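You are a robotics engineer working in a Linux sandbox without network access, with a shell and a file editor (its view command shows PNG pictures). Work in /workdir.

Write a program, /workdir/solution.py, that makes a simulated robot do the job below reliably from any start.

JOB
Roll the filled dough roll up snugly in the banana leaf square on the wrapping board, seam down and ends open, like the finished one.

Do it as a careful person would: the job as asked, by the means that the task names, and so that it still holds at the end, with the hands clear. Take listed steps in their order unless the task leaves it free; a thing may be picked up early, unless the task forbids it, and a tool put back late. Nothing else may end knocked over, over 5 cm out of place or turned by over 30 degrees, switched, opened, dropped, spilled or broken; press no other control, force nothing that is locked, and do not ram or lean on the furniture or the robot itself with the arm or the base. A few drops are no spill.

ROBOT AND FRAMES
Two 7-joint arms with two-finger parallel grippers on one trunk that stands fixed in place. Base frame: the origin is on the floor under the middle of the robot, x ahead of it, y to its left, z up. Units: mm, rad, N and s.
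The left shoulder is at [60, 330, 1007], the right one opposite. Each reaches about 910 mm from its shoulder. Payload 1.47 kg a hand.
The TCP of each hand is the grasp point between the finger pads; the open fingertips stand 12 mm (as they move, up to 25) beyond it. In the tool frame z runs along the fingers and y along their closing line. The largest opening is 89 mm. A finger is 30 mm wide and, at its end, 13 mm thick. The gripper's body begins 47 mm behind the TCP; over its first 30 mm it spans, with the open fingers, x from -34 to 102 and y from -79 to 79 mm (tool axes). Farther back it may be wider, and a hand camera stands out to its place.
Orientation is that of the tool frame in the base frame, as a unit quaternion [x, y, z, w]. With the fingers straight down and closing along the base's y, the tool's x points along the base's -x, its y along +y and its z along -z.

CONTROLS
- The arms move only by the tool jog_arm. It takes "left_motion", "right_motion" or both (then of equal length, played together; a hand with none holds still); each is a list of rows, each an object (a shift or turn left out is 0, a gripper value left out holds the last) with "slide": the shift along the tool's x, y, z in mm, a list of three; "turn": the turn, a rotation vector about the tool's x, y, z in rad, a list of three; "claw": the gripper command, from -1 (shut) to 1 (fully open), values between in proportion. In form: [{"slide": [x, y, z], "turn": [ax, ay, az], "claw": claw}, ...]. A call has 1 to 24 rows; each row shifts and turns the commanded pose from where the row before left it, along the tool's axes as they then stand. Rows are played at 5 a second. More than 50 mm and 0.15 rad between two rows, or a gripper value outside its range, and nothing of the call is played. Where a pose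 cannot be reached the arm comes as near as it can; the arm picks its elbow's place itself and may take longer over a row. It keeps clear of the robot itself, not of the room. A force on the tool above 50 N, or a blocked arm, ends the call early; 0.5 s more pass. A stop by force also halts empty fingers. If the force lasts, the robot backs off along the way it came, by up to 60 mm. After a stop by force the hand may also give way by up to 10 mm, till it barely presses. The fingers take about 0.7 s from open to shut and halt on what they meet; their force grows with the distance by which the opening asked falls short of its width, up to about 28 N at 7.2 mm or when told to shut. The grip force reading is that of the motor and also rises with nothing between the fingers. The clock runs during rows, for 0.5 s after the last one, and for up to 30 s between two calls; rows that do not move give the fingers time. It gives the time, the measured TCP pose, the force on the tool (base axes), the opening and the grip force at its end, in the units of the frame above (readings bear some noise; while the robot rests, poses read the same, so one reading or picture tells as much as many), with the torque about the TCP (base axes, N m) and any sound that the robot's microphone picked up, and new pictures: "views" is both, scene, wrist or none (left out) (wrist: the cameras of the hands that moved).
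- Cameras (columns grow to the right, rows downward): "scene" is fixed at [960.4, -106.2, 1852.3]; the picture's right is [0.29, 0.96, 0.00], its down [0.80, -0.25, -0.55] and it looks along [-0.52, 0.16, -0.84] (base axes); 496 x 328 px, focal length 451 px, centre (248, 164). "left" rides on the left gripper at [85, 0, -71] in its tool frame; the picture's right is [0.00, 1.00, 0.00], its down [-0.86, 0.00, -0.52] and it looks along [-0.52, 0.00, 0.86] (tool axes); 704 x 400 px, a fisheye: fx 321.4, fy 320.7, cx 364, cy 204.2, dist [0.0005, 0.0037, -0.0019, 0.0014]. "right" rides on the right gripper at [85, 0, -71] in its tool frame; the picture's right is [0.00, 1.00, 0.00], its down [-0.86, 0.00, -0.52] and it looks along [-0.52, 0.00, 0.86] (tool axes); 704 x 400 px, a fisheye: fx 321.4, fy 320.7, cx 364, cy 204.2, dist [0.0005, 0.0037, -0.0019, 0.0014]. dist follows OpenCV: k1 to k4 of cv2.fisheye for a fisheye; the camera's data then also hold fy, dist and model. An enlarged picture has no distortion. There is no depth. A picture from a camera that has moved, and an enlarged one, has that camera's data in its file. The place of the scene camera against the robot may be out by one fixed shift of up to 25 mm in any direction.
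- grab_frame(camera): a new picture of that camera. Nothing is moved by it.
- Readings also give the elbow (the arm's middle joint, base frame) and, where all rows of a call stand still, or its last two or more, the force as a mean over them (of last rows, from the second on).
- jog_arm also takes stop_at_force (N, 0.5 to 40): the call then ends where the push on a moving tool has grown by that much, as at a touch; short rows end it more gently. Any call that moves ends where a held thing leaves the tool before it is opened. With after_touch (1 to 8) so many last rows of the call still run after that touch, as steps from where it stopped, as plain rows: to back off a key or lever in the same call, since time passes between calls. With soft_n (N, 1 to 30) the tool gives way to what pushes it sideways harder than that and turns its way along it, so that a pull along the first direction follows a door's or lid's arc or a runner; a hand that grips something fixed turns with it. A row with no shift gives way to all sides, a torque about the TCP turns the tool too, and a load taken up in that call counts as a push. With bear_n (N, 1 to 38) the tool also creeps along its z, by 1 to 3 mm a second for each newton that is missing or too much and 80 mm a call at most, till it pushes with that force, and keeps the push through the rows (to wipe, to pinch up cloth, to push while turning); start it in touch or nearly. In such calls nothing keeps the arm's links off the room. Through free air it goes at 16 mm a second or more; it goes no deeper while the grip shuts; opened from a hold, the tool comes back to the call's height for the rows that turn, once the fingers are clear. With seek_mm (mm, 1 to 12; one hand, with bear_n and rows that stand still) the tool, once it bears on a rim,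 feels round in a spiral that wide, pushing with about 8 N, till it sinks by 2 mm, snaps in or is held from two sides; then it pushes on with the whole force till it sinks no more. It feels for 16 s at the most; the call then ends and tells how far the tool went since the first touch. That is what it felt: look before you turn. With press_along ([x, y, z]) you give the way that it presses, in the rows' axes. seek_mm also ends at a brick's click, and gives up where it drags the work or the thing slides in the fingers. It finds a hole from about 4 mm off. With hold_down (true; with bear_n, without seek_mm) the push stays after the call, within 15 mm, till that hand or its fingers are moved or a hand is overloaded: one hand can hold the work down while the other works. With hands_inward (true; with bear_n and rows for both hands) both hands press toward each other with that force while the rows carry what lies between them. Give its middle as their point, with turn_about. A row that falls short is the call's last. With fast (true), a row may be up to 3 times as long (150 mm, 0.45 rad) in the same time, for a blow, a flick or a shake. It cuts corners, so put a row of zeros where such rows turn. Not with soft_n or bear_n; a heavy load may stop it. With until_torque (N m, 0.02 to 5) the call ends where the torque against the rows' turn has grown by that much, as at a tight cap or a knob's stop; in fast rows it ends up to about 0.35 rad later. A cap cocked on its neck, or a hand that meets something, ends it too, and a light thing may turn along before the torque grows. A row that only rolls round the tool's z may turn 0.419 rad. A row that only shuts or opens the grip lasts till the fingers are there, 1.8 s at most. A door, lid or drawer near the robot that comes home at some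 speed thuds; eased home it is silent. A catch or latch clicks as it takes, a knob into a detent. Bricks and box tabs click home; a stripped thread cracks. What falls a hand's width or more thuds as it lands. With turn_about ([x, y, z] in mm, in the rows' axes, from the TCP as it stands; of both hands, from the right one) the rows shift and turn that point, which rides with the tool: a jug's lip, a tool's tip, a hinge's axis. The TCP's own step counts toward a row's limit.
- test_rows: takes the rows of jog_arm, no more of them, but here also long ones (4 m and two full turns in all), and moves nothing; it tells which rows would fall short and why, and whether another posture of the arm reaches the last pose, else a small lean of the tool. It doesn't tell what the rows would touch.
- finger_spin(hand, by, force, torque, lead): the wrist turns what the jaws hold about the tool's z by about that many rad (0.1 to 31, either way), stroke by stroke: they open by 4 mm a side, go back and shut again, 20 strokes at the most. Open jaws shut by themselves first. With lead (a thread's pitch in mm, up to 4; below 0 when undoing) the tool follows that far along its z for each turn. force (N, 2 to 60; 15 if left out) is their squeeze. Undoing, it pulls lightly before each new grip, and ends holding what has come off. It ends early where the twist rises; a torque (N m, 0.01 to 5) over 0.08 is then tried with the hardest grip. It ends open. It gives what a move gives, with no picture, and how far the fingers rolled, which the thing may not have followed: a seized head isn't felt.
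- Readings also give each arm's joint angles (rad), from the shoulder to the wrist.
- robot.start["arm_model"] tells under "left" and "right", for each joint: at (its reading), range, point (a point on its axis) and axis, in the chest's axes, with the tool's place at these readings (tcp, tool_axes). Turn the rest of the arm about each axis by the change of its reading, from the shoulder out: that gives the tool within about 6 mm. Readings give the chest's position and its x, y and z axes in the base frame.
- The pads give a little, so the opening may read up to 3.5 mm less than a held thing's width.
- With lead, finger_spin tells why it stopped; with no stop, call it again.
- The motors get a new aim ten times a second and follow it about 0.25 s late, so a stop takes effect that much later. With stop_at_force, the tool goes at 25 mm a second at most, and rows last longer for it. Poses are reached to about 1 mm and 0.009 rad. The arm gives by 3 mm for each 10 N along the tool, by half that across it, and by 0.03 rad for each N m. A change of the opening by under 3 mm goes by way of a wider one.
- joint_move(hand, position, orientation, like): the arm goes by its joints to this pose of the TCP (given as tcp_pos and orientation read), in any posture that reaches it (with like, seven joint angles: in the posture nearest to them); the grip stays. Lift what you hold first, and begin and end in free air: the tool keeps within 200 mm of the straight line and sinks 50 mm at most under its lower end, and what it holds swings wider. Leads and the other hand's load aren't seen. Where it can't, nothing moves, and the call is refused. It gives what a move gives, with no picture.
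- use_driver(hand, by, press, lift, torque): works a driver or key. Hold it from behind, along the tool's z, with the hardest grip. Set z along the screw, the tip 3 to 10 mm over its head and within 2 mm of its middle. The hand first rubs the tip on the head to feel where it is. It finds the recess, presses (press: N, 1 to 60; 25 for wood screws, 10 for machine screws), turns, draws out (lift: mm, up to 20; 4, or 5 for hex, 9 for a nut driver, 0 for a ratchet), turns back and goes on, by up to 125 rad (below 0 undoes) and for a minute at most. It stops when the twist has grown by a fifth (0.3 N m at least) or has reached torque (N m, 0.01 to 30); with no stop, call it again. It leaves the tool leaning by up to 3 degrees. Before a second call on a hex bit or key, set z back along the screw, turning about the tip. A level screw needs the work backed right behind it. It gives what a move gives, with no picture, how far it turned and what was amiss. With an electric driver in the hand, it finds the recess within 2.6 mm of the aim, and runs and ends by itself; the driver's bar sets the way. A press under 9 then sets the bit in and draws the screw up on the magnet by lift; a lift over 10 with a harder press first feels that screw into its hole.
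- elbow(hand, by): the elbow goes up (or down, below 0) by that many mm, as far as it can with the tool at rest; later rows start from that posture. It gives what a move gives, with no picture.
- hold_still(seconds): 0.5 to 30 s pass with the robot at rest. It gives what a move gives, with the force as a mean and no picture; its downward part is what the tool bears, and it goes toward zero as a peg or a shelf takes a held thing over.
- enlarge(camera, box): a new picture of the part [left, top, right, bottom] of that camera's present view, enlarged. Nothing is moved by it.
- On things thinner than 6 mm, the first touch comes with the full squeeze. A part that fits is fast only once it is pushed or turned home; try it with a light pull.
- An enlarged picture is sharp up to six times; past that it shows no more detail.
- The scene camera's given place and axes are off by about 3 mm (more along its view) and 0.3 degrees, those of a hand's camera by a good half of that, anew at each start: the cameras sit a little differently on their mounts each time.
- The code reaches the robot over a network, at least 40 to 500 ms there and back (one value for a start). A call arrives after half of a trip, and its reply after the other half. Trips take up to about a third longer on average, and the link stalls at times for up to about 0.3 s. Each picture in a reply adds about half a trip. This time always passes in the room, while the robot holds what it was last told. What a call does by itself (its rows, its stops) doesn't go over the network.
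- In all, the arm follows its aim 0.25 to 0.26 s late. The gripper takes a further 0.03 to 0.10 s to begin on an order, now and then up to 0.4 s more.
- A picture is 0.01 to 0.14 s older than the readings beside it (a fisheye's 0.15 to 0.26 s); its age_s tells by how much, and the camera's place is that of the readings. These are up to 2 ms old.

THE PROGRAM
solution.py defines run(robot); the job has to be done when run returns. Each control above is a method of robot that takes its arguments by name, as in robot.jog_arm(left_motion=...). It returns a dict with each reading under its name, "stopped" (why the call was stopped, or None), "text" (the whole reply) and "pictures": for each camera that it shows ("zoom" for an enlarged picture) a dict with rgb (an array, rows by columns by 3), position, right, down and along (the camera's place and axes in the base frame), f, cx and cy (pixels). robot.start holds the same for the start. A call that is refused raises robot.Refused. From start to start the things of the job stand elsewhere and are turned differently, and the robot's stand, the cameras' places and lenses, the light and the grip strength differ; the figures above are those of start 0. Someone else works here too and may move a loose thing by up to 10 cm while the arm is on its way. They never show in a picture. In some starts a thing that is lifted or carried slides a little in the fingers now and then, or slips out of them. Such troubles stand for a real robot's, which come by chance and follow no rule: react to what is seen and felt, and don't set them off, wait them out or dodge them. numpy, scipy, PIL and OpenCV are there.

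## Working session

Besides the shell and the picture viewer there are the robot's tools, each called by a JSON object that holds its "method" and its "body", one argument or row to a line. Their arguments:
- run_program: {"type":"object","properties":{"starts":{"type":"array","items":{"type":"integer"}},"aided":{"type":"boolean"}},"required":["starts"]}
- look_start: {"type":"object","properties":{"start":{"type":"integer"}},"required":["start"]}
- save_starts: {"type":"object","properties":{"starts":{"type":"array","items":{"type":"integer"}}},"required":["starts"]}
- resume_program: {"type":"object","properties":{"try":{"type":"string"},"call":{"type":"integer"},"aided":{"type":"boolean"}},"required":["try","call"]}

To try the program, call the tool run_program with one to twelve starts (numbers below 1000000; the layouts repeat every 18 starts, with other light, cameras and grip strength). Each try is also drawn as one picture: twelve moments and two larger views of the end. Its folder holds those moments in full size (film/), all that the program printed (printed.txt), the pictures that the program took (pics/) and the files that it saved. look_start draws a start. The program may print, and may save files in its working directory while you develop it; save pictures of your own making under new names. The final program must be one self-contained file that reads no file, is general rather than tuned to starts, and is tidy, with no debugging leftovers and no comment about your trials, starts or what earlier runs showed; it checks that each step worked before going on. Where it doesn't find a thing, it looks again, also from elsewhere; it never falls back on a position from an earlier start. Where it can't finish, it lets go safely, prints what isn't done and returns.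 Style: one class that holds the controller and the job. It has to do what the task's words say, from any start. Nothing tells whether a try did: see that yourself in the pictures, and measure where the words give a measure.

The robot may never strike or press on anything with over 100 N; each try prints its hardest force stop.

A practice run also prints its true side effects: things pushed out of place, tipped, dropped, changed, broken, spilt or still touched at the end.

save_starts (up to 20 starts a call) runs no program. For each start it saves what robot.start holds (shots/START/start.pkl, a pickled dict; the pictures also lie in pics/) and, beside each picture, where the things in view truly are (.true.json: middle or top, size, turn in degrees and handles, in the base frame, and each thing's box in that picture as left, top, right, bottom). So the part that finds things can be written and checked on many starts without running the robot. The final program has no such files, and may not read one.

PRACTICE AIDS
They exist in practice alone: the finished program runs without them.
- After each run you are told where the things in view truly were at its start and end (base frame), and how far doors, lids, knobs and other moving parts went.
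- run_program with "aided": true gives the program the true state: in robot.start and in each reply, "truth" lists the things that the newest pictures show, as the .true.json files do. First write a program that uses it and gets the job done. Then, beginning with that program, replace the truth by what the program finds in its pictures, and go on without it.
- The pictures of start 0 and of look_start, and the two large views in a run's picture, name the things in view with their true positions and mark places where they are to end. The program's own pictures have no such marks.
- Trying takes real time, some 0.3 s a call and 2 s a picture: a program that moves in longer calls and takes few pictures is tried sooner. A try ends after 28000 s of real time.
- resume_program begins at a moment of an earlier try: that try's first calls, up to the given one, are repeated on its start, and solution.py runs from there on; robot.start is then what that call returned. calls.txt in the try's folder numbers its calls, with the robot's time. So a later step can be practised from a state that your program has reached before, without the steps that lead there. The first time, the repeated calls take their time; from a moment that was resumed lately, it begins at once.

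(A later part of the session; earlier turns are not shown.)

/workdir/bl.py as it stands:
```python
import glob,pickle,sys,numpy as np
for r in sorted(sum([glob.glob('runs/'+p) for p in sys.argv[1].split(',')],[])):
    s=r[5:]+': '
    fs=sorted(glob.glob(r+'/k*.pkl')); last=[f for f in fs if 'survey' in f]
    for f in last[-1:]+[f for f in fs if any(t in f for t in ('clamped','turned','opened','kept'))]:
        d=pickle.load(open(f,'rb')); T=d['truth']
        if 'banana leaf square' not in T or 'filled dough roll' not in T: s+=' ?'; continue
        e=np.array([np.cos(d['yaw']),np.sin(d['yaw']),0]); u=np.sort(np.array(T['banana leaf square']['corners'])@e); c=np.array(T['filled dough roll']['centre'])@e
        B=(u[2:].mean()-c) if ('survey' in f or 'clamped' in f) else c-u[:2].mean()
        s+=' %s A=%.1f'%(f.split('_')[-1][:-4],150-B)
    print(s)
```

{"method": "run_program", "body": {
  "starts": [1,3,12,10,7,8,6,17],
  "aided": true
}}

```text
start 1: the program ran to its end; ended at 247 s after 123 calls; force stops 0; side effects: none; picture: runs/053_start1/film.png
truly, at the start (base frame, mm): banana leaf square middle [646.0, 17.0, 818.0]; filled dough roll middle [462.0, 147.0, 813.0], turned 34.0 degrees; blue saucer middle [463.0, 186.0, 808.0], turned 139.0 degrees; wrapping board middle [648.0, 19.0, 809.0], turned -41.0 degrees; starch tub lid middle [728.0, 233.0, 897.0], turned 135.0 degrees; steel mixing bowl middle [651.0, 438.0, 845.0], turned 135.0 degrees; starch tub middle [728.0, 233.0, 850.0], turned 135.0 degrees; finished leaf roll middle [817.0, -166.0, 815.0], turned -53.0 degrees; white saucer middle [817.0, -166.0, 808.0], turned 135.0 degrees
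truly, at the end (base frame, mm): banana leaf square middle [621.0, -10.0, 829.0]; filled dough roll middle [619.0, -11.0, 827.0], turned -46.0 degrees; blue saucer middle [463.0, 186.0, 808.0], turned 139.0 degrees; wrapping board middle [648.0, 19.0, 809.0], turned -41.0 degrees; starch tub lid middle [728.0, 233.0, 897.0], turned 135.0 degrees; finished leaf roll middle [817.0, -166.0, 815.0], turned -53.0 degrees; white saucer middle [817.0, -166.0, 808.0], turned 135.0 degrees; starch tub middle [728.0, 233.0, 850.0], turned 135.0 degrees; steel mixing bowl middle [651.0, 438.0, 845.0], turned 135.0 degrees; bean tub lid middle [824.0, 350.0, 897.0], turned 135.0 degrees; bean tub middle [824.0, 350.0, 850.0], turned 135.0 degrees
variant {'SHORT_FLAP': 54, 'LOOP': 43, 'HOLD': 15}
survey leaf [17.   0.2  0. ] -0.4 dough [72.3  0.2  9. ] 2
survey leaf [-19.4   2.7   0. ] -0.9 dough [36.3  2.   9. ] 2
   left z 18.0 [0.3, 0.3, -0.3]
kept     t122 (-18 -56 0) (88 -61 11) (-13 59 0) (91 54 6) top 32 | D [75.2 -0.6  9. ] y1 t2 | tip [ 1.6 -8.1 60. ] w 70.1 Fz 1.0 -0.3
let      t149 (63 -59 9) (128 -53 8) (58 56 6) (117 62 4) top 23 | D [76.   0.1  9. ] y2 t2 | tip [77.6  0.3 20.3] w 80.4 Fz 0.1 -0.7
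   left z 16.8 [0.1, -0.1, 0.5]
   gripped for 14.900000000000006
set      t193 (32 -57 7) (65 -62 12) (37 57 4) (74 58 9) top 30 | D [53.3  0.2 10. ] y-5 t11 | tip [29.9 -0.8 70. ] w 46.1 Fz -0.1 0.5
later    t245 (30 -56 12) (65 -62 10) (36 58 4) (73 58 9) top 27 | D [53.3  0.2  9. ] y-5 t10 | tip [24.1  0.1 69.8] w 59.8 Fz -0.6 0.5

start 3: the program ran to its end; ended at 222 s after 122 calls; force stops 0; side effects: none; picture: runs/053_start3/film.png
truly, at the start (base frame, mm): banana leaf square middle [662.0, -61.0, 818.0]; filled dough roll middle [514.0, 119.0, 813.0], turned 112.0 degrees; blue saucer middle [489.0, 130.0, 808.0], turned 115.0 degrees; wrapping board middle [664.0, -59.0, 809.0], turned -44.0 degrees; starch tub lid middle [728.0, 163.0, 897.0], turned 135.0 degrees
truly, at the end (base frame, mm): banana leaf square middle [631.0, -84.0, 828.0]; filled dough roll middle [630.0, -85.0, 827.0], turned -44.0 degrees; wrapping board middle [664.0, -59.0, 809.0], turned -44.0 degrees; blue saucer middle [489.0, 130.0, 808.0], turned 115.0 degrees; starch tub lid middle [728.0, 163.0, 897.0], turned 135.0 degrees; starch tub middle [728.0, 163.0, 850.0], turned 135.0 degrees; finished leaf roll middle [817.0, -237.0, 815.0], turned -53.0 degrees; white saucer middle [817.0, -237.0, 808.0], turned 135.0 degrees; steel mixing bowl middle [651.0, 368.0, 845.0], turned 135.0 degrees; bean tub lid middle [824.0, 279.0, 897.0], turned 135.0 degrees; bean tub middle [824.0, 279.0, 850.0], turned 135.0 degrees
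variant {'SHORT_FLAP': 52, 'LOOP': 42, 'HOLD': 15}
survey leaf [17.2 -0.1  0. ] 0.1 dough [70.3  1.1  9. ] 0
survey leaf [-18.9   2.    0. ] -1.0 dough [34.2  2.5  9. ] -1
   left z 18.5 [0.2, -0.1, 0.6]
kept     t109 (-22 -51 -1) (88 -57 7) (-16 64 0) (95 58 5) top 31 | D [76.7  2.1  9. ] y0 t3 | tip [ 2.7 -7.1 58.6] w 69.5 Fz -0.5 0.5
let      t133 (64 -56 8) (135 -50 0) (61 60 6) (127 66 0) top 21 | D [78.1  3.5  9. ] y1 t1 | tip [81.3 -0.1 19.3] w 79.7 Fz 0.0 -0.5
   left z 17.9 [0.1, -0.1, 0.6]
   gripped for 13.5
set      t172 (35 -54 6) (65 -58 15) (36 61 11) (74 62 1) top 28 | D [53.4  3.2  9. ] y0 t6 | tip [29.5  0.4 68.5] w 45.9 Fz 0.2 0.2
later    t221 (34 -54 5) (66 -57 14) (35 62 11) (74 63 7) top 26 | D [52.7  3.9  9. ] y0 t5 | tip [24.   0.1 68.6] w 59.6 Fz 0.6 -0.1

start 12: the program ran to its end; ended at 240 s after 123 calls; force stops 0; side effects: none; picture: runs/053_start12/film.png
truly, at the start (base frame, mm): banana leaf square middle [590.0, -64.0, 818.0]; filled dough roll middle [419.0, 151.0, 813.0], turned -136.0 degrees; steel mixing bowl middle [580.0, 368.0, 845.0], turned 135.0 degrees; starch tub lid middle [658.0, 163.0, 897.0], turned 135.0 degrees; starch tub middle [658.0, 163.0, 850.0], turned 135.0 degrees; blue saucer middle [388.0, 143.0, 808.0], turned 127.0 degrees; bean tub lid middle [753.0, 279.0, 897.0], turned 135.0 degrees; bean tub middle [753.0, 279.0, 850.0], turned 135.0 degrees; soup spoon middle [725.0, 456.0, 809.0], turned 139.0 degrees; wrapping board middle [592.0, -61.0, 809.0], turned -43.0 degrees
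truly, at the end (base frame, mm): banana leaf square middle [563.0, -90.0, 828.0]; filled dough roll middle [560.0, -89.0, 827.0], turned 138.0 degrees; wrapping board middle [592.0, -61.0, 809.0], turned -43.0 degrees; blue saucer middle [388.0, 143.0, 808.0], turned 127.0 degrees; finished leaf roll middle [746.0, -237.0, 815.0], turned -53.0 degrees; starch tub lid middle [658.0, 163.0, 897.0], turned 135.0 degrees; white saucer middle [746.0, -237.0, 808.0], turned 135.0 degrees; starch tub middle [658.0, 163.0, 850.0], turned 135.0 degrees; steel mixing bowl middle [580.0, 368.0, 845.0], turned 135.0 degrees; bean tub lid middle [753.0, 279.0, 897.0], turned 135.0 degrees; bean tub middle [753.0, 279.0, 850.0], turned 135.0 degrees
variant {'SHORT_FLAP': 54, 'LOOP': 43, 'HOLD': 25}
survey leaf [17.  -0.5  0. ] -0.2 dough [69.5 -0.5  9. ] 1
survey leaf [-20.1   0.8   0. ] -0.2 dough [32.1  1.5  9. ] 0
   left z 18.7 [0.6, -0.1, 0.3]
kept     t112 (-24 -54 -2) (89 -59 11) (-18 61 -1) (91 55 6) top 27 | D [75.3  0.6  9. ] y0 t4 | tip [ 0.9 -8.2 60. ] w 69.8 Fz 0.4 -1.0
let      t137 (63 -58 10) (135 -52 0) (59 56 9) (126 63 0) top 21 | D [75.3  0.6  9. ] y1 t4 | tip [78.6 -0.2 19.5] w 79.5 Fz -0.4 -0.6
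   left z 18.1 [-0.4, 0.9, 1.1]
   gripped for 13.800000000000011
set      t178 (34 -57 13) (64 -61 14) (37 58 7) (72 59 9) top 29 | D [53.4  2.1  9. ] y0 t4 | tip [30.7 -0.  70.6] w 46.0 Fz 0.5 0.5
later    t239 (32 -56 11) (64 -61 13) (37 58 7) (72 59 10) top 25 | D [52.7  2.8  9. ] y1 t3 | tip [23.9  0.3 70.4] w 60.4 Fz -0.1 0.6

start 10: the program ran to its end; ended at 237 s after 135 calls; force stops 0; side effects: none; picture: runs/053_start10/film.png
truly, at the start (base frame, mm): banana leaf square middle [435.0, -150.0, 818.0]; filled dough roll middle [384.0, 150.0, 813.0], turned 57.0 degrees; wrapping board middle [438.0, -150.0, 809.0], turned -106.0 degrees; blue saucer middle [406.0, 137.0, 808.0], turned 89.0 degrees; finished leaf roll middle [410.0, -395.0, 815.0], turned -98.0 degrees; starch tub lid middle [630.0, -50.0, 897.0], turned 90.0 degrees; white saucer middle [410.0, -395.0, 808.0], turned 90.0 degrees; starch tub middle [630.0, -50.0, 850.0], turned 90.0 degrees
truly, at the end (base frame, mm): banana leaf square middle [399.0, -134.0, 828.0]; filled dough roll middle [399.0, -134.0, 827.0], turned -105.0 degrees; wrapping board middle [438.0, -150.0, 809.0], turned -106.0 degrees; blue saucer middle [406.0, 137.0, 808.0], turned 89.0 degrees; starch tub lid middle [630.0, -50.0, 897.0], turned 90.0 degrees; starch tub middle [630.0, -50.0, 850.0], turned 90.0 degrees; finished leaf roll middle [410.0, -395.0, 815.0], turned -98.0 degrees; white saucer middle [410.0, -395.0, 808.0], turned 90.0 degrees; bean tub lid middle [780.0, -35.0, 897.0], turned 90.0 degrees; bean tub middle [780.0, -35.0, 850.0], turned 90.0 degrees
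variant {'SHORT_FLAP': 51, 'LOOP': 42, 'HOLD': 25}
   hold? False 22 22.0 0.2 stopped in row 5 (right hand): the held thing left the tool; the commanded pose is now the measured one t 19.5
The dough is not in the hand; looking for it again.
survey leaf [17. -0.  0.] -0.3 dough [69.4  2.   9. ] 1
survey leaf [-20.4   1.3   0. ] -0.1 dough [32.5  3.9  9. ] 1
   left z 18.0 [-0.1, 0.0, -0.3]
kept     t116 (-21 -57 -1) (90 -57 6) (-20 58 -1) (92 58 3) top 30 | D [77.1  0.3  9. ] y2 t6 | tip [ 4.4 -8.4 60.4] w 70.3 Fz -0.3 0.1
let      t142 (67 -58 8) (135 -52 0) (58 57 10) (126 63 0) top 22 | D [78.1  0.6  9. ] y4 t5 | tip [80.5 -1.5 20.2] w 80.5 Fz -0.5 -0.7
   left z 17.7 [0.0, -0.8, 0.3]
   gripped for 12.400000000000006
set      t178 (38 -57 9) (68 -58 11) (32 57 8) (68 60 10) top 26 | D [53.1  0.7  9. ] y0 t6 | tip [30.1  1.5 69. ] w 45.4 Fz 0.2 -0.9
later    t236 (37 -57 9) (68 -58 11) (32 57 9) (68 60 10) top 24 | D [53.1  0.7  9. ] y1 t5 | tip [24.2 -2.  71. ] w 59.9 Fz 0.2 -1.2

start 7: the program ran to its end; ended at 267 s after 173 calls; force stops 0; side effects: none; picture: runs/053_start7/film.png
truly, at the start (base frame, mm): banana leaf square middle [615.0, -92.0, 818.0]; filled dough roll middle [498.0, 108.0, 813.0], turned 114.0 degrees; blue saucer middle [455.0, 86.0, 808.0], turned 137.0 degrees; starch tub lid middle [693.0, 127.0, 897.0], turned 135.0 degrees; steel mixing bowl middle [615.0, 332.0, 845.0], turned 135.0 degrees; wrapping board middle [617.0, -90.0, 809.0], turned -42.0 degrees; starch tub middle [693.0, 127.0, 850.0], turned 135.0 degrees; bean tub lid middle [788.0, 244.0, 897.0], turned 135.0 degrees; bean tub middle [788.0, 244.0, 850.0], turned 135.0 degrees
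truly, at the end (base frame, mm): banana leaf square middle [595.0, -124.0, 828.0]; filled dough roll middle [589.0, -120.0, 827.0], turned -43.0 degrees; blue saucer middle [429.0, 77.0, 808.0], turned 135.0 degrees; wrapping board middle [617.0, -90.0, 809.0], turned -42.0 degrees; finished leaf roll middle [781.0, -272.0, 815.0], turned -53.0 degrees; white saucer middle [781.0, -272.0, 808.0], turned 135.0 degrees; starch tub lid middle [693.0, 127.0, 897.0], turned 135.0 degrees; starch tub middle [693.0, 127.0, 850.0], turned 135.0 degrees; steel mixing bowl middle [615.0, 332.0, 845.0], turned 135.0 degrees; bean tub lid middle [788.0, 244.0, 897.0], turned 135.0 degrees; bean tub middle [788.0, 244.0, 850.0], turned 135.0 degrees
variant {'SHORT_FLAP': 56, 'LOOP': 44, 'HOLD': 15}
   hold? False 22 21.6 0.2 None t 18.2
The dough is not in the hand; looking for it again.
   hold? False 22 22.4 0.6 None t 31.4
The dough is not in the hand; looking for it again.
   hold? False 22 21.5 0.9 None t 44.8
The dough is not in the hand; looking for it again.
survey leaf [17.4  0.2  0. ] 0.1 dough [75.9  0.3  8. ] -1
survey leaf [17.2 -0.2  0. ] 0.2 dough [70.9 -0.2  8. ] 0
survey leaf [-21.    1.8   0. ] -0.6 dough [33.5  1.1  8. ] -1
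   left z 18.1 [-0.9, 0.0, -0.2]
kept     t158 (-25 -56 -3) (85 -62 7) (-19 58 -1) (92 53 4) top 30 | D [73.8  0.   9. ] y0 t177 | tip [ 0.9 -5.4 60.5] w 69.6 Fz -0.1 0.3
let      t180 (63 -62 11) (129 -62 2) (58 52 12) (128 53 0) top 22 | D [76.7  1.3  8. ] y3 t171 | tip [78.1 -0.5 19.6] w 79.5 Fz 0.3 0.2
   left z 17.0 [-0.7, 0.2, 0.4]
   gripped for 13.0
set      t218 (32 -62 16) (68 -67 9) (36 51 9) (74 47 6) top 32 | D [54.  -0.4  9. ] y0 t180 | tip [31.1  0.4 70.6] w 46.0 Fz 0.5 -0.2
later    t266 (30 -62 6) (70 -66 13) (38 51 10) (75 48 6) top 27 | D [54.  -0.4  9. ] y-1 t179 | tip [25.  -0.  69.9] w 59.8 Fz -0.1 0.4

start 8: the program ran to its end; ended at 296 s after 141 calls; force stops 0; side effects: none; picture: runs/053_start8/film.png
truly, at the start (base frame, mm): banana leaf square middle [445.0, -141.0, 818.0]; filled dough roll middle [481.0, 163.0, 813.0], turned -176.0 degrees; wrapping board middle [448.0, -142.0, 809.0], turned -94.0 degrees; blue saucer middle [494.0, 120.0, 808.0], turned 111.0 degrees; finished leaf roll middle [410.0, -395.0, 815.0], turned -98.0 degrees; white saucer middle [410.0, -395.0, 808.0], turned 90.0 degrees; starch tub lid middle [630.0, -50.0, 897.0], turned 90.0 degrees; starch tub middle [630.0, -50.0, 850.0], turned 90.0 degrees
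truly, at the end (base frame, mm): banana leaf square middle [410.0, -145.0, 830.0]; filled dough roll middle [406.0, -140.0, 827.0], turned 86.0 degrees; wrapping board middle [461.0, -141.0, 809.0], turned -93.0 degrees; blue saucer middle [495.0, 114.0, 808.0], turned 112.0 degrees; starch tub lid middle [630.0, -50.0, 897.0], turned 90.0 degrees; starch tub middle [630.0, -50.0, 850.0], turned 90.0 degrees; finished leaf roll middle [410.0, -395.0, 815.0], turned -98.0 degrees; white saucer middle [410.0, -395.0, 808.0], turned 90.0 degrees; steel mixing bowl middle [720.0, 150.0, 845.0], turned 90.0 degrees; bean tub lid middle [780.0, -35.0, 897.0], turned 90.0 degrees; bean tub middle [780.0, -35.0, 850.0], turned 90.0 degrees
variant {'SHORT_FLAP': 55, 'LOOP': 43, 'HOLD': 25}
survey leaf [18.7 -0.3  0. ] 0.7 dough [70.  -0.7  9. ] 1
survey leaf [17.1  0.1  0. ] 1.3 dough [70.8  1.3  9. ] 2
survey leaf [-20.5  -1.6   0. ] 0.6 dough [32.9 -0.3  9. ] 1
   left z 18.4 [0.3, -0.3, 0.3]
kept     t151 (-24 -60 -3) (80 -60 17) (-23 55 -2) (85 54 7) top 42 | D [70.  -0.4  9. ] y-2 t9 | tip [-0.4 -8.  60.8] w 70.1 Fz 0.2 0.8
let      t182 (80 -65 17) (112 -64 70) (62 49 20) (105 51 71) top 71 | D [88.  -0.2  9. ] y12 t5 | tip [77.8 -0.5 19.9] w 80.1 Fz 0.9 0.6
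   left z 17.1 [0.5, 0.0, -0.3]
   gripped for 16.30000000000001
set      t231 (42 -62 14) (68 -69 10) (33 52 4) (65 55 8) top 36 | D [53.  -0.6  9. ] y0 t2 | tip [29.9  0.7 69.9] w 45.4 Fz 1.4 -0.5
later    t294 (41 -62 14) (68 -69 8) (33 53 4) (66 55 7) top 34 | D [53.  -0.6  9. ] y0 t3 | tip [23.6 -0.4 71. ] w 60.0 Fz -0.1 0.3

start 6: the program ran to its end; ended at 223 s after 123 calls; force stops 0; side effects: none; picture: runs/053_start6/film.png
truly, at the start (base frame, mm): banana leaf square middle [628.0, -74.0, 818.0]; filled dough roll middle [356.0, 176.0, 808.0], turned -162.0 degrees; blue saucer middle [435.0, 74.0, 808.0], turned 135.0 degrees; wrapping board middle [630.0, -72.0, 809.0], turned -47.0 degrees; starch tub lid middle [693.0, 127.0, 897.0], turned 135.0 degrees; steel mixing bowl middle [615.0, 332.0, 845.0], turned 135.0 degrees; starch tub middle [693.0, 127.0, 850.0], turned 135.0 degrees; finished leaf roll middle [781.0, -272.0, 815.0], turned -53.0 degrees; white saucer middle [781.0, -272.0, 808.0], turned 135.0 degrees
truly, at the end (base frame, mm): banana leaf square middle [605.0, -106.0, 828.0]; filled dough roll middle [602.0, -102.0, 827.0], turned 133.0 degrees; blue saucer middle [435.0, 74.0, 808.0], turned 135.0 degrees; wrapping board middle [630.0, -72.0, 809.0], turned -47.0 degrees; starch tub lid middle [693.0, 127.0, 897.0], turned 135.0 degrees; starch tub middle [693.0, 127.0, 850.0], turned 135.0 degrees; finished leaf roll middle [781.0, -272.0, 815.0], turned -53.0 degrees; white saucer middle [781.0, -272.0, 808.0], turned 135.0 degrees; steel mixing bowl middle [615.0, 332.0, 845.0], turned 135.0 degrees; bean tub lid middle [788.0, 244.0, 897.0], turned 135.0 degrees; bean tub middle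 [788.0, 244.0, 850.0], turned 135.0 degrees
variant {'SHORT_FLAP': 53, 'LOOP': 41, 'HOLD': 15}
survey leaf [16.8 -0.3  0. ] 0.1 dough [69.6 -0.9  9. ] 1
survey leaf [-19.1   1.    0. ] -0.3 dough [33.4 -0.   9. ] 1
   left z 18.5 [-1.2, -0.1, 0.8]
kept     t111 (-14 -69 0) (90 -62 5) (-22 46 -1) (88 53 6) top 28 | D [74.5 -1.4  9. ] y-1 t0 | tip [-0.  -8.5 60.3] w 70.0 Fz -0.1 -0.4
let      t134 (63 -63 6) (126 -65 2) (58 51 12) (127 51 0) top 21 | D [75.9 -1.3  9. ] y-1 t7 | tip [77.5  0.9 19.9] w 79.9 Fz 0.5 0.5
   left z 17.2 [-0.1, 1.2, 0.2]
   gripped for 13.0
set      t173 (34 -64 10) (68 -67 9) (36 51 14) (68 52 10) top 25 | D [54.1 -2.8  9. ] y0 t3 | tip [29.6  0.7 69.3] w 45.6 Fz 0.2 -0.1
later    t222 (34 -63 9) (70 -67 8) (35 50 14) (68 52 10) top 23 | D [54.1 -2.8  9. ] y0 t3 | tip [25.1  0.4 69.6] w 59.5 Fz -0.4 0.0

start 17: the program ran to its end; ended at 230 s after 135 calls; force stops 0; side effects: none; picture: runs/053_start17/film.png
truly, at the start (base frame, mm): banana leaf square middle [532.0, -34.0, 818.0]; filled dough roll middle [369.0, 200.0, 813.0], turned -43.0 degrees; wrapping board middle [534.0, -32.0, 809.0], turned -45.0 degrees; blue saucer middle [369.0, 200.0, 808.0], turned 137.0 degrees; finished leaf roll middle [710.0, -202.0, 815.0], turned -53.0 degrees; white saucer middle [711.0, -202.0, 808.0], turned 135.0 degrees; starch tub lid middle [622.0, 198.0, 897.0], turned 135.0 degrees; starch tub middle [622.0, 198.0, 850.0], turned 135.0 degrees; steel mixing bowl middle [544.0, 403.0, 845.0], turned 135.0 degrees
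truly, at the end (base frame, mm): banana leaf square middle [486.0, -76.0, 823.0]; filled dough roll middle [502.0, -60.0, 827.0], turned 135.0 degrees; wrapping board middle [534.0, -32.0, 809.0], turned -45.0 degrees; blue saucer middle [369.0, 200.0, 808.0], turned 138.0 degrees; finished leaf roll middle [710.0, -202.0, 815.0], turned -53.0 degrees; white saucer middle [711.0, -202.0, 808.0], turned 135.0 degrees; starch tub lid middle [622.0, 198.0, 897.0], turned 135.0 degrees; starch tub middle [622.0, 198.0, 850.0], turned 135.0 degrees; steel mixing bowl middle [544.0, 403.0, 845.0], turned 135.0 degrees; bean tub lid middle [718.0, 315.0, 897.0], turned 135.0 degrees; bean tub middle [718.0, 315.0, 850.0], turned 135.0 degrees
variant {'SHORT_FLAP': 54, 'LOOP': 43, 'HOLD': 25}
   hold? False 22 21.9 0.1 stopped in row 13 (right hand): the held thing left the tool; the commanded pose is now the measured one t 20.8
The dough is not in the hand; looking for it again.
survey leaf [19.3  2.1  0. ] -2.2 dough [80.2 26.2  9. ] -3
survey leaf [19.3  2.1  0. ] -2.2 dough [73.1  0.7  9. ] -2
survey leaf [-20.1   3.9   0. ] 0.4 dough [34.2  4.2  9. ] 0
   left z 18.4 [0.1, 1.2, -0.3]
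kept     t112 (-18 -61 -1) (91 -60 7) (-20 54 -1) (93 54 3) top 33 | D [78.  0.  9.] y1 t2 | tip [ 4.2 -7.6 59.3] w 69.5 Fz 0.0 -0.8
let      t135 (65 -59 6) (137 -57 2) (64 55 6) (135 57 8) top 19 | D [79.4  0.   9. ] y0 t1 | tip [80.9 -0.1 19.7] w 79.6 Fz 0.4 0.0
   left z 17.1 [-1.0, 0.4, 1.2]
   gripped for 12.199999999999989
set      t173 (-23 -57 -21) (67 -59 12) (-20 57 -18) (67 56 14) top 21 | D [51.9 -0.7  9. ] y0 t10 | tip [30.3 -2.1 71.3] w 45.7 Fz 0.0 -0.2
later    t230 (-22 -58 -20) (67 -59 11) (-20 57 -18) (67 56 13) top 21 | D [52.6 -1.4  9. ] y0 t8 | tip [23.4  0.8 69.1] w 59.4 Fz -0.5 0.0
```

```bash
cd /workdir; cp src/d_job.py xp/d_job_053.py; python3 bl.py '053*' | sed 's/clamped.*opened/opened/'; cat > tw.py <<'E'
import glob,pickle,sys
from PIL import Image,ImageDraw
runs=sorted(sum([glob.glob('/workdir/runs/'+p) for p in sys.argv[1].split(',')],[])); tags=sys.argv[2].split(','); w=min(300,1600//len(tags)); h=int(w*.62)
N=Image.new('RGB',(w*len(tags),h*len(runs)))
for y,r in enumerate(runs):
    for x,t in enumerate(tags):
        if t[0]=='k':
            f=sorted(glob.glob(r+'/k*_%s.pkl'%t[1:]))
            if not f: continue
            i=Image.fromarray(pickle.load(open(f[-1],'rb'))['pic']['rgb']).crop((130,60,600,350))
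        else:
            f=sorted(glob.glob('%s/s*_%s.png'%(r,t)))
            if not f: continue
            i=Image.open(f[-1]).convert('RGB'); i=i.crop((0,int(i.height*.18),i.width,int(i.height*.8)))
        i=i.resize((w,h),Image.LANCZOS); ImageDraw.Draw(i).text((3,3),f[-1].split('runs/')[1][:-4],fill=(255,0,255)); N.paste(i,(x*w,y*h))
N.save('/workdir/m.png')
E
python3 tw.py '053*' kkept,kover,klet,set,pressed,later,klater
```

```text
053_start1:  survey A=55.8 opened A=59.2 kept A=59.4
053_start10:  survey A=53.0 opened A=52.6 kept A=52.2
053_start12:  survey A=52.4 opened A=53.2 kept A=53.5
053_start17:  survey A=54.5 opened A=53.1 kept A=53.1
053_start3:  survey A=53.2 opened A=53.5 kept A=54.2
053_start6:  survey A=52.7 opened A=57.3 kept A=57.3
053_start7:  survey A=54.4 opened A=52.7 kept A=54.4
053_start8:  survey A=53.3 opened A=54.1 kept A=56.4
```

View /workdir/m.png

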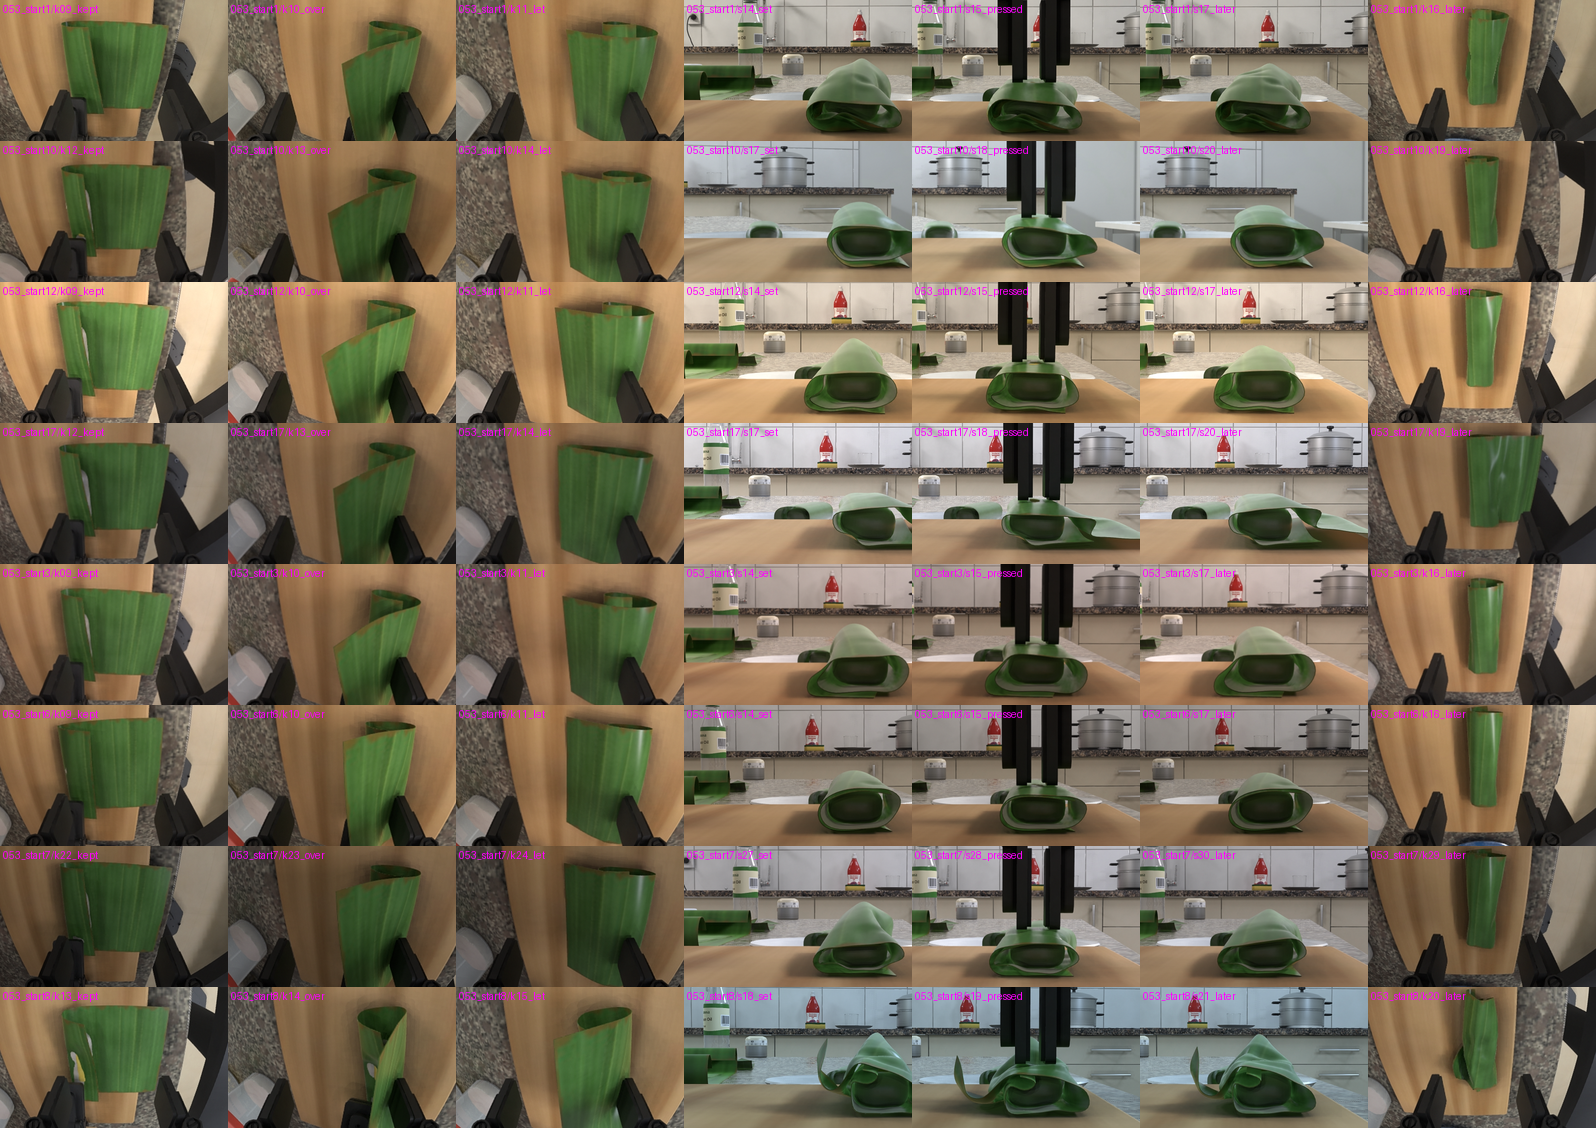

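```bash
cd /workdir; cat > kk.py <<'E'
import glob,pickle,sys,numpy as np
from PIL import Image,ImageDraw
r=glob.glob('/workdir/runs/'+sys.argv[1])[0]; tags=sys.argv[2].split(','); fs=[f for f in sorted(glob.glob(r+'/k*.pkl')) if any(t in f.split('/')[-1] for t in tags)]
cols=min(3,len(fs)); w,h=528,300; N=Image.new('RGB',(w*cols,h*((len(fs)+cols-1)//cols)))
for n,f in enumerate(fs):
    d=pickle.load(open(f,'rb')); i=Image.fromarray(d['pic']['rgb']).resize((w,h),Image.LANCZOS); ImageDraw.Draw(i).text((3,3),f.split('/')[-1],fill=(255,0,255)); N.paste(i,(n%cols*w,n//cols*h))
    T=d['truth']; print(f.split('/')[-1],{k[:6]:(v['centre'],v.get('tilt')) for k,v in T.items() if k in('wrapping board','filled dough roll')})
N.save('/workdir/m.png')
E
python3 kk.py '053_start8' k09,clamped,turned,opened,kept,over
```

```text
k09_survey.pkl {'filled': ([386.0, -138.0, 827.0], 3), 'wrappi': ([448.0, -142.0, 809.0], 0)}
k10_clamped.pkl {'filled': ([387.0, -137.0, 827.0], 3), 'wrappi': ([448.0, -142.0, 809.0], 0)}
k11_turned.pkl {'filled': ([427.0, -141.0, 828.0], 3), 'wrappi': ([448.0, -142.0, 809.0], 0)}
k12_opened.pkl {'filled': ([427.0, -141.0, 827.0], 5), 'wrappi': ([448.0, -142.0, 809.0], 0)}
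k13_kept.pkl {'filled': ([423.0, -141.0, 827.0], 9), 'wrappi': ([448.0, -142.0, 809.0], 0)}
k14_over.pkl {'filled': ([427.0, -141.0, 827.0], 3), 'wrappi': ([448.0, -142.0, 809.0], 0)}
```

View /workdir/m.png

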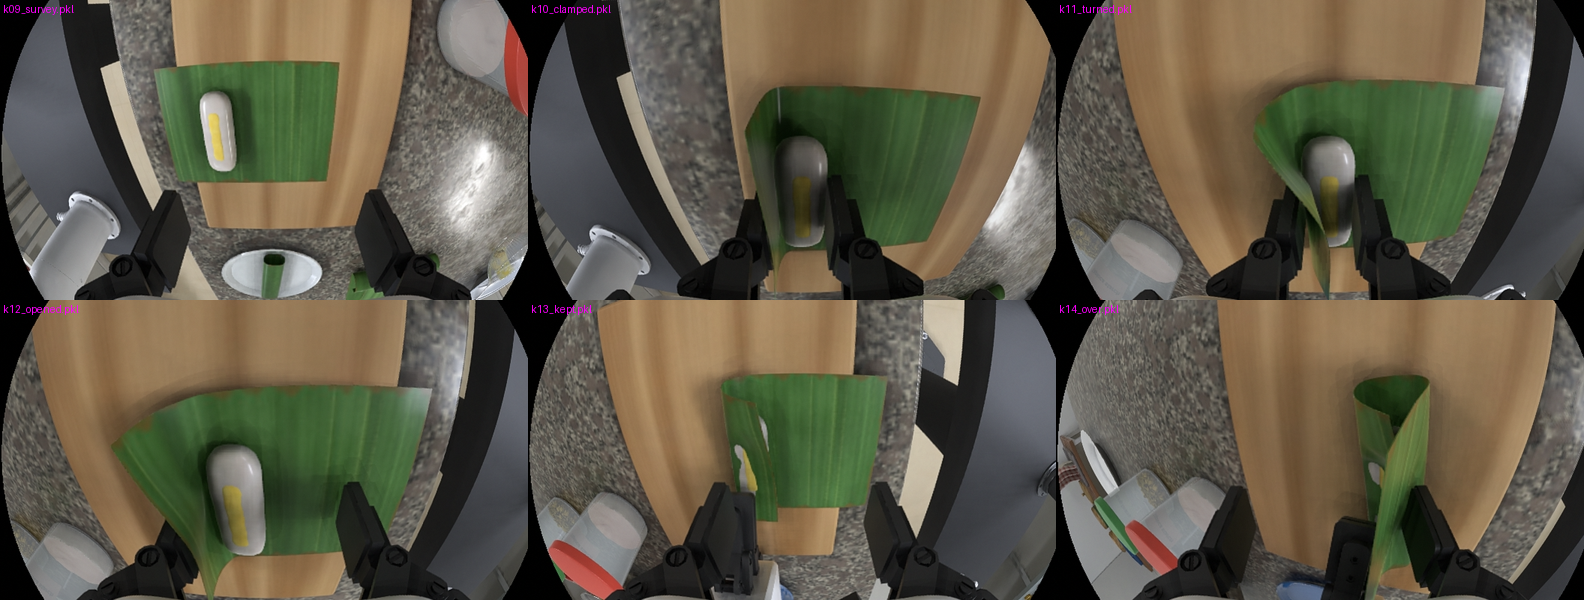

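```bash
cd /workdir; python3 - <<'E'
import pickle,numpy as np
from PIL import Image,ImageDraw
N=Image.new('RGB',(1600,4*228))
for n,s in enumerate([0,1,2,4,5,6,8,9,10,11,12,13,14,15,16,17]):
    d=pickle.load(open('shots/%d/start.pkl'%s,'rb')); p=d['pictures']['right']
    i=Image.fromarray(p['rgb']).resize((400,228),Image.LANCZOS); ImageDraw.Draw(i).text((3,3),str(s),fill=(255,0,255)); N.paste(i,(n%4*400,n//4*228))
print({k:(v if k!='rgb' else v.shape) for k,v in p.items()})
N.save('m.png')
E
ls runs/*/k*_survey.pkl | wc -l; ls runs/*/k*_dough.pkl | wc -l; ls runs/*/k*_carry.pkl | wc -l
```

```text
{'position': array([ 367.4,  -97.1, 1116.9]), 'right': array([ 5.e-04,  1.e+00, -8.e-04]), 'down': array([0.8553, 0.    , 0.518 ]), 'along': array([ 0.518 , -0.001 , -0.8553]), 'f': 321.4, 'cx': 364.0, 'cy': 204.2, 'fy': 320.7, 'dist': array([ 0.0005,  0.0037, -0.0019,  0.0014]), 'model': 'fisheye', 'age_s': 0.188, 'rgb': (400, 704, 3)}
288
286
117
```

View /workdir/m.png

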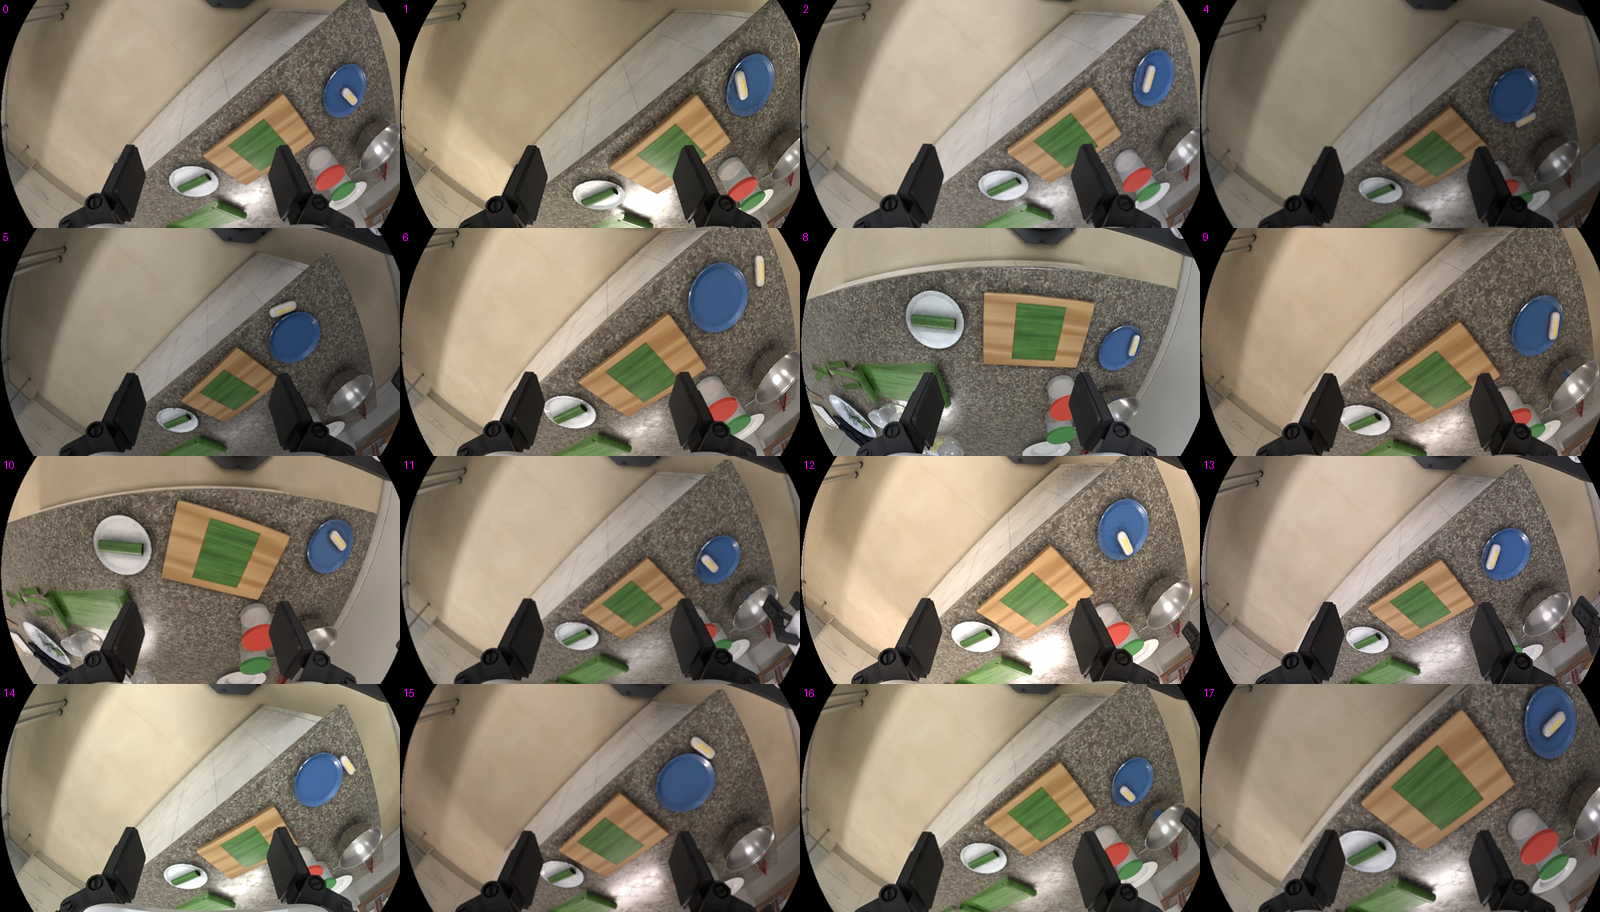

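```bash
cd /workdir; cat > st.py <<'E'
import glob,pickle,numpy as np,cv2
def sample(p,P):
    rays=P-p['position']; r,d,a=(rays@p[k] for k in('right','down','along')); off=np.hypot(r,d)+1e-9; t=np.arctan2(off,a)
    b=t*np.polyval([*p['dist'][::-1],1],t*t)/off
    return cv2.remap(p['rgb'],(p['cx']+p['f']*b*r).astype('f4'),(p['cy']+p['fy']*b*d).astype('f4'),cv2.INTER_LINEAR).astype(float)
def grid(c,a,U,V,z):
    u,v=np.meshgrid(U,V); return np.stack([c[0]+u*np.cos(a)-v*np.sin(a),c[1]+u*np.sin(a)+v*np.cos(a),u*0+z],-1)
seen=set()
for f in sorted(glob.glob('runs/*/k*_survey.pkl'))[::-1]:
    s=f.split('/')[1].split('_')[1]
    if s in seen: continue
    seen.add(s); d=pickle.load(open(f,'rb')); p=d['pic']; T=d['truth']; b=T['wrapping board']; a=np.radians(b['yaw'])+np.pi/2; a=(a-.4+np.pi/2)%np.pi-np.pi/2+.4
    L=np.array(T['banana leaf square']['corners']).mean(0)
    out=s.ljust(8)
    for n,P in dict(leaf=grid(L,a,np.arange(15,70),np.arange(-50,50),818),wood=grid(b['centre'],a,np.arange(-90,90),np.r_[-85:-65,65:95],818),out=grid(b['centre'],a,np.arange(-150,-100),np.arange(-50,80),818)).items():
        c=sample(p,P).reshape(-1,3); S=c.sum(1)+20; q=lambda x:'%5.2f %5.2f'%tuple(np.percentile(x,[3,97]))
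        out+=' |%s S%3d %3d g %s w %s'%(n[0],*np.percentile(S,[3,97]),q(np.minimum(c[:,1]-c[:,0],c[:,1]-c[:,2])/S),q((c[:,0]-c[:,2])/S))
    print(out)
print(T['filled dough roll']); print(T['banana leaf square']); print(b)
E
python3 st.py
```

```text
start8   |l S229 283 g  0.12  0.15 w  0.04  0.07 |w S343 461 g -0.10 -0.06 w  0.15  0.20 |o S226 566 g -0.02  0.13 w  0.01  0.06
start7   |l S186 238 g  0.12  0.15 w  0.05  0.07 |w S282 389 g -0.11 -0.07 w  0.16  0.21 |o S211 482 g -0.03  0.12 w  0.02  0.07
start6   |l S223 280 g  0.10  0.13 w  0.07  0.09 |w S340 456 g -0.12 -0.08 w  0.18  0.23 |o S240 587 g -0.04  0.11 w  0.04  0.09
start3   |l S240 299 g  0.10  0.13 w  0.06  0.09 |w S351 491 g -0.12 -0.09 w  0.17  0.23 |o S273 624 g -0.04  0.10 w  0.04  0.09
start17  |l S207 256 g  0.11  0.14 w  0.05  0.08 |w S310 406 g -0.11 -0.08 w  0.16  0.21 |o S233 470 g -0.03  0.12 w  0.03  0.08
start12  |l S294 369 g  0.10  0.13 w  0.08  0.10 |w S442 585 g -0.12 -0.09 w  0.18  0.23 |o S295 680 g -0.04  0.12 w  0.05  0.10
start10  |l S229 283 g  0.10  0.13 w  0.08  0.10 |w S346 452 g -0.12 -0.09 w  0.18  0.23 |o S224 515 g -0.04  0.11 w  0.04  0.10
start1   |l S235 296 g  0.11  0.14 w  0.07  0.09 |w S345 469 g -0.11 -0.08 w  0.18  0.23 |o S215 498 g -0.04  0.12 w  0.05  0.11
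start0   |l S244 303 g  0.11  0.14 w  0.06  0.08 |w S346 477 g -0.11 -0.08 w  0.16  0.22 |o S221 594 g -0.04  0.13 w  0.04  0.08
start13  |l S266 335 g  0.10  0.14 w  0.05  0.07 |w S 20 518 g -0.11  0.00 w  0.00  0.21 |o S378 642 g -0.04  0.06 w -0.01  0.09
{'name': 'filled dough roll', 'centre': [560.0, -185.0, 826.0], 'size': [72.0, 26.0, 17.0], 'yaw': -53.0, 'tilt': 167, 'foot_top_z': [815.0, 838.0]}
{'name': 'banana leaf square', 'centre': [574.0, -174.0, 818.0], 'corners': [[551.0, -266.0, 817.0], [668.0, -172.0, 818.0], [596.0, -83.0, 818.0], [479.0, -177.0, 817.0]], 'top_z': 818.0}
{'name': 'wrapping board', 'centre': [609.0, -156.0, 809.0], 'size': [260.0, 190.0, 18.0], 'yaw': -51.0, 'tilt': 0, 'foot_top_z': [800.0, 818.0]}
```

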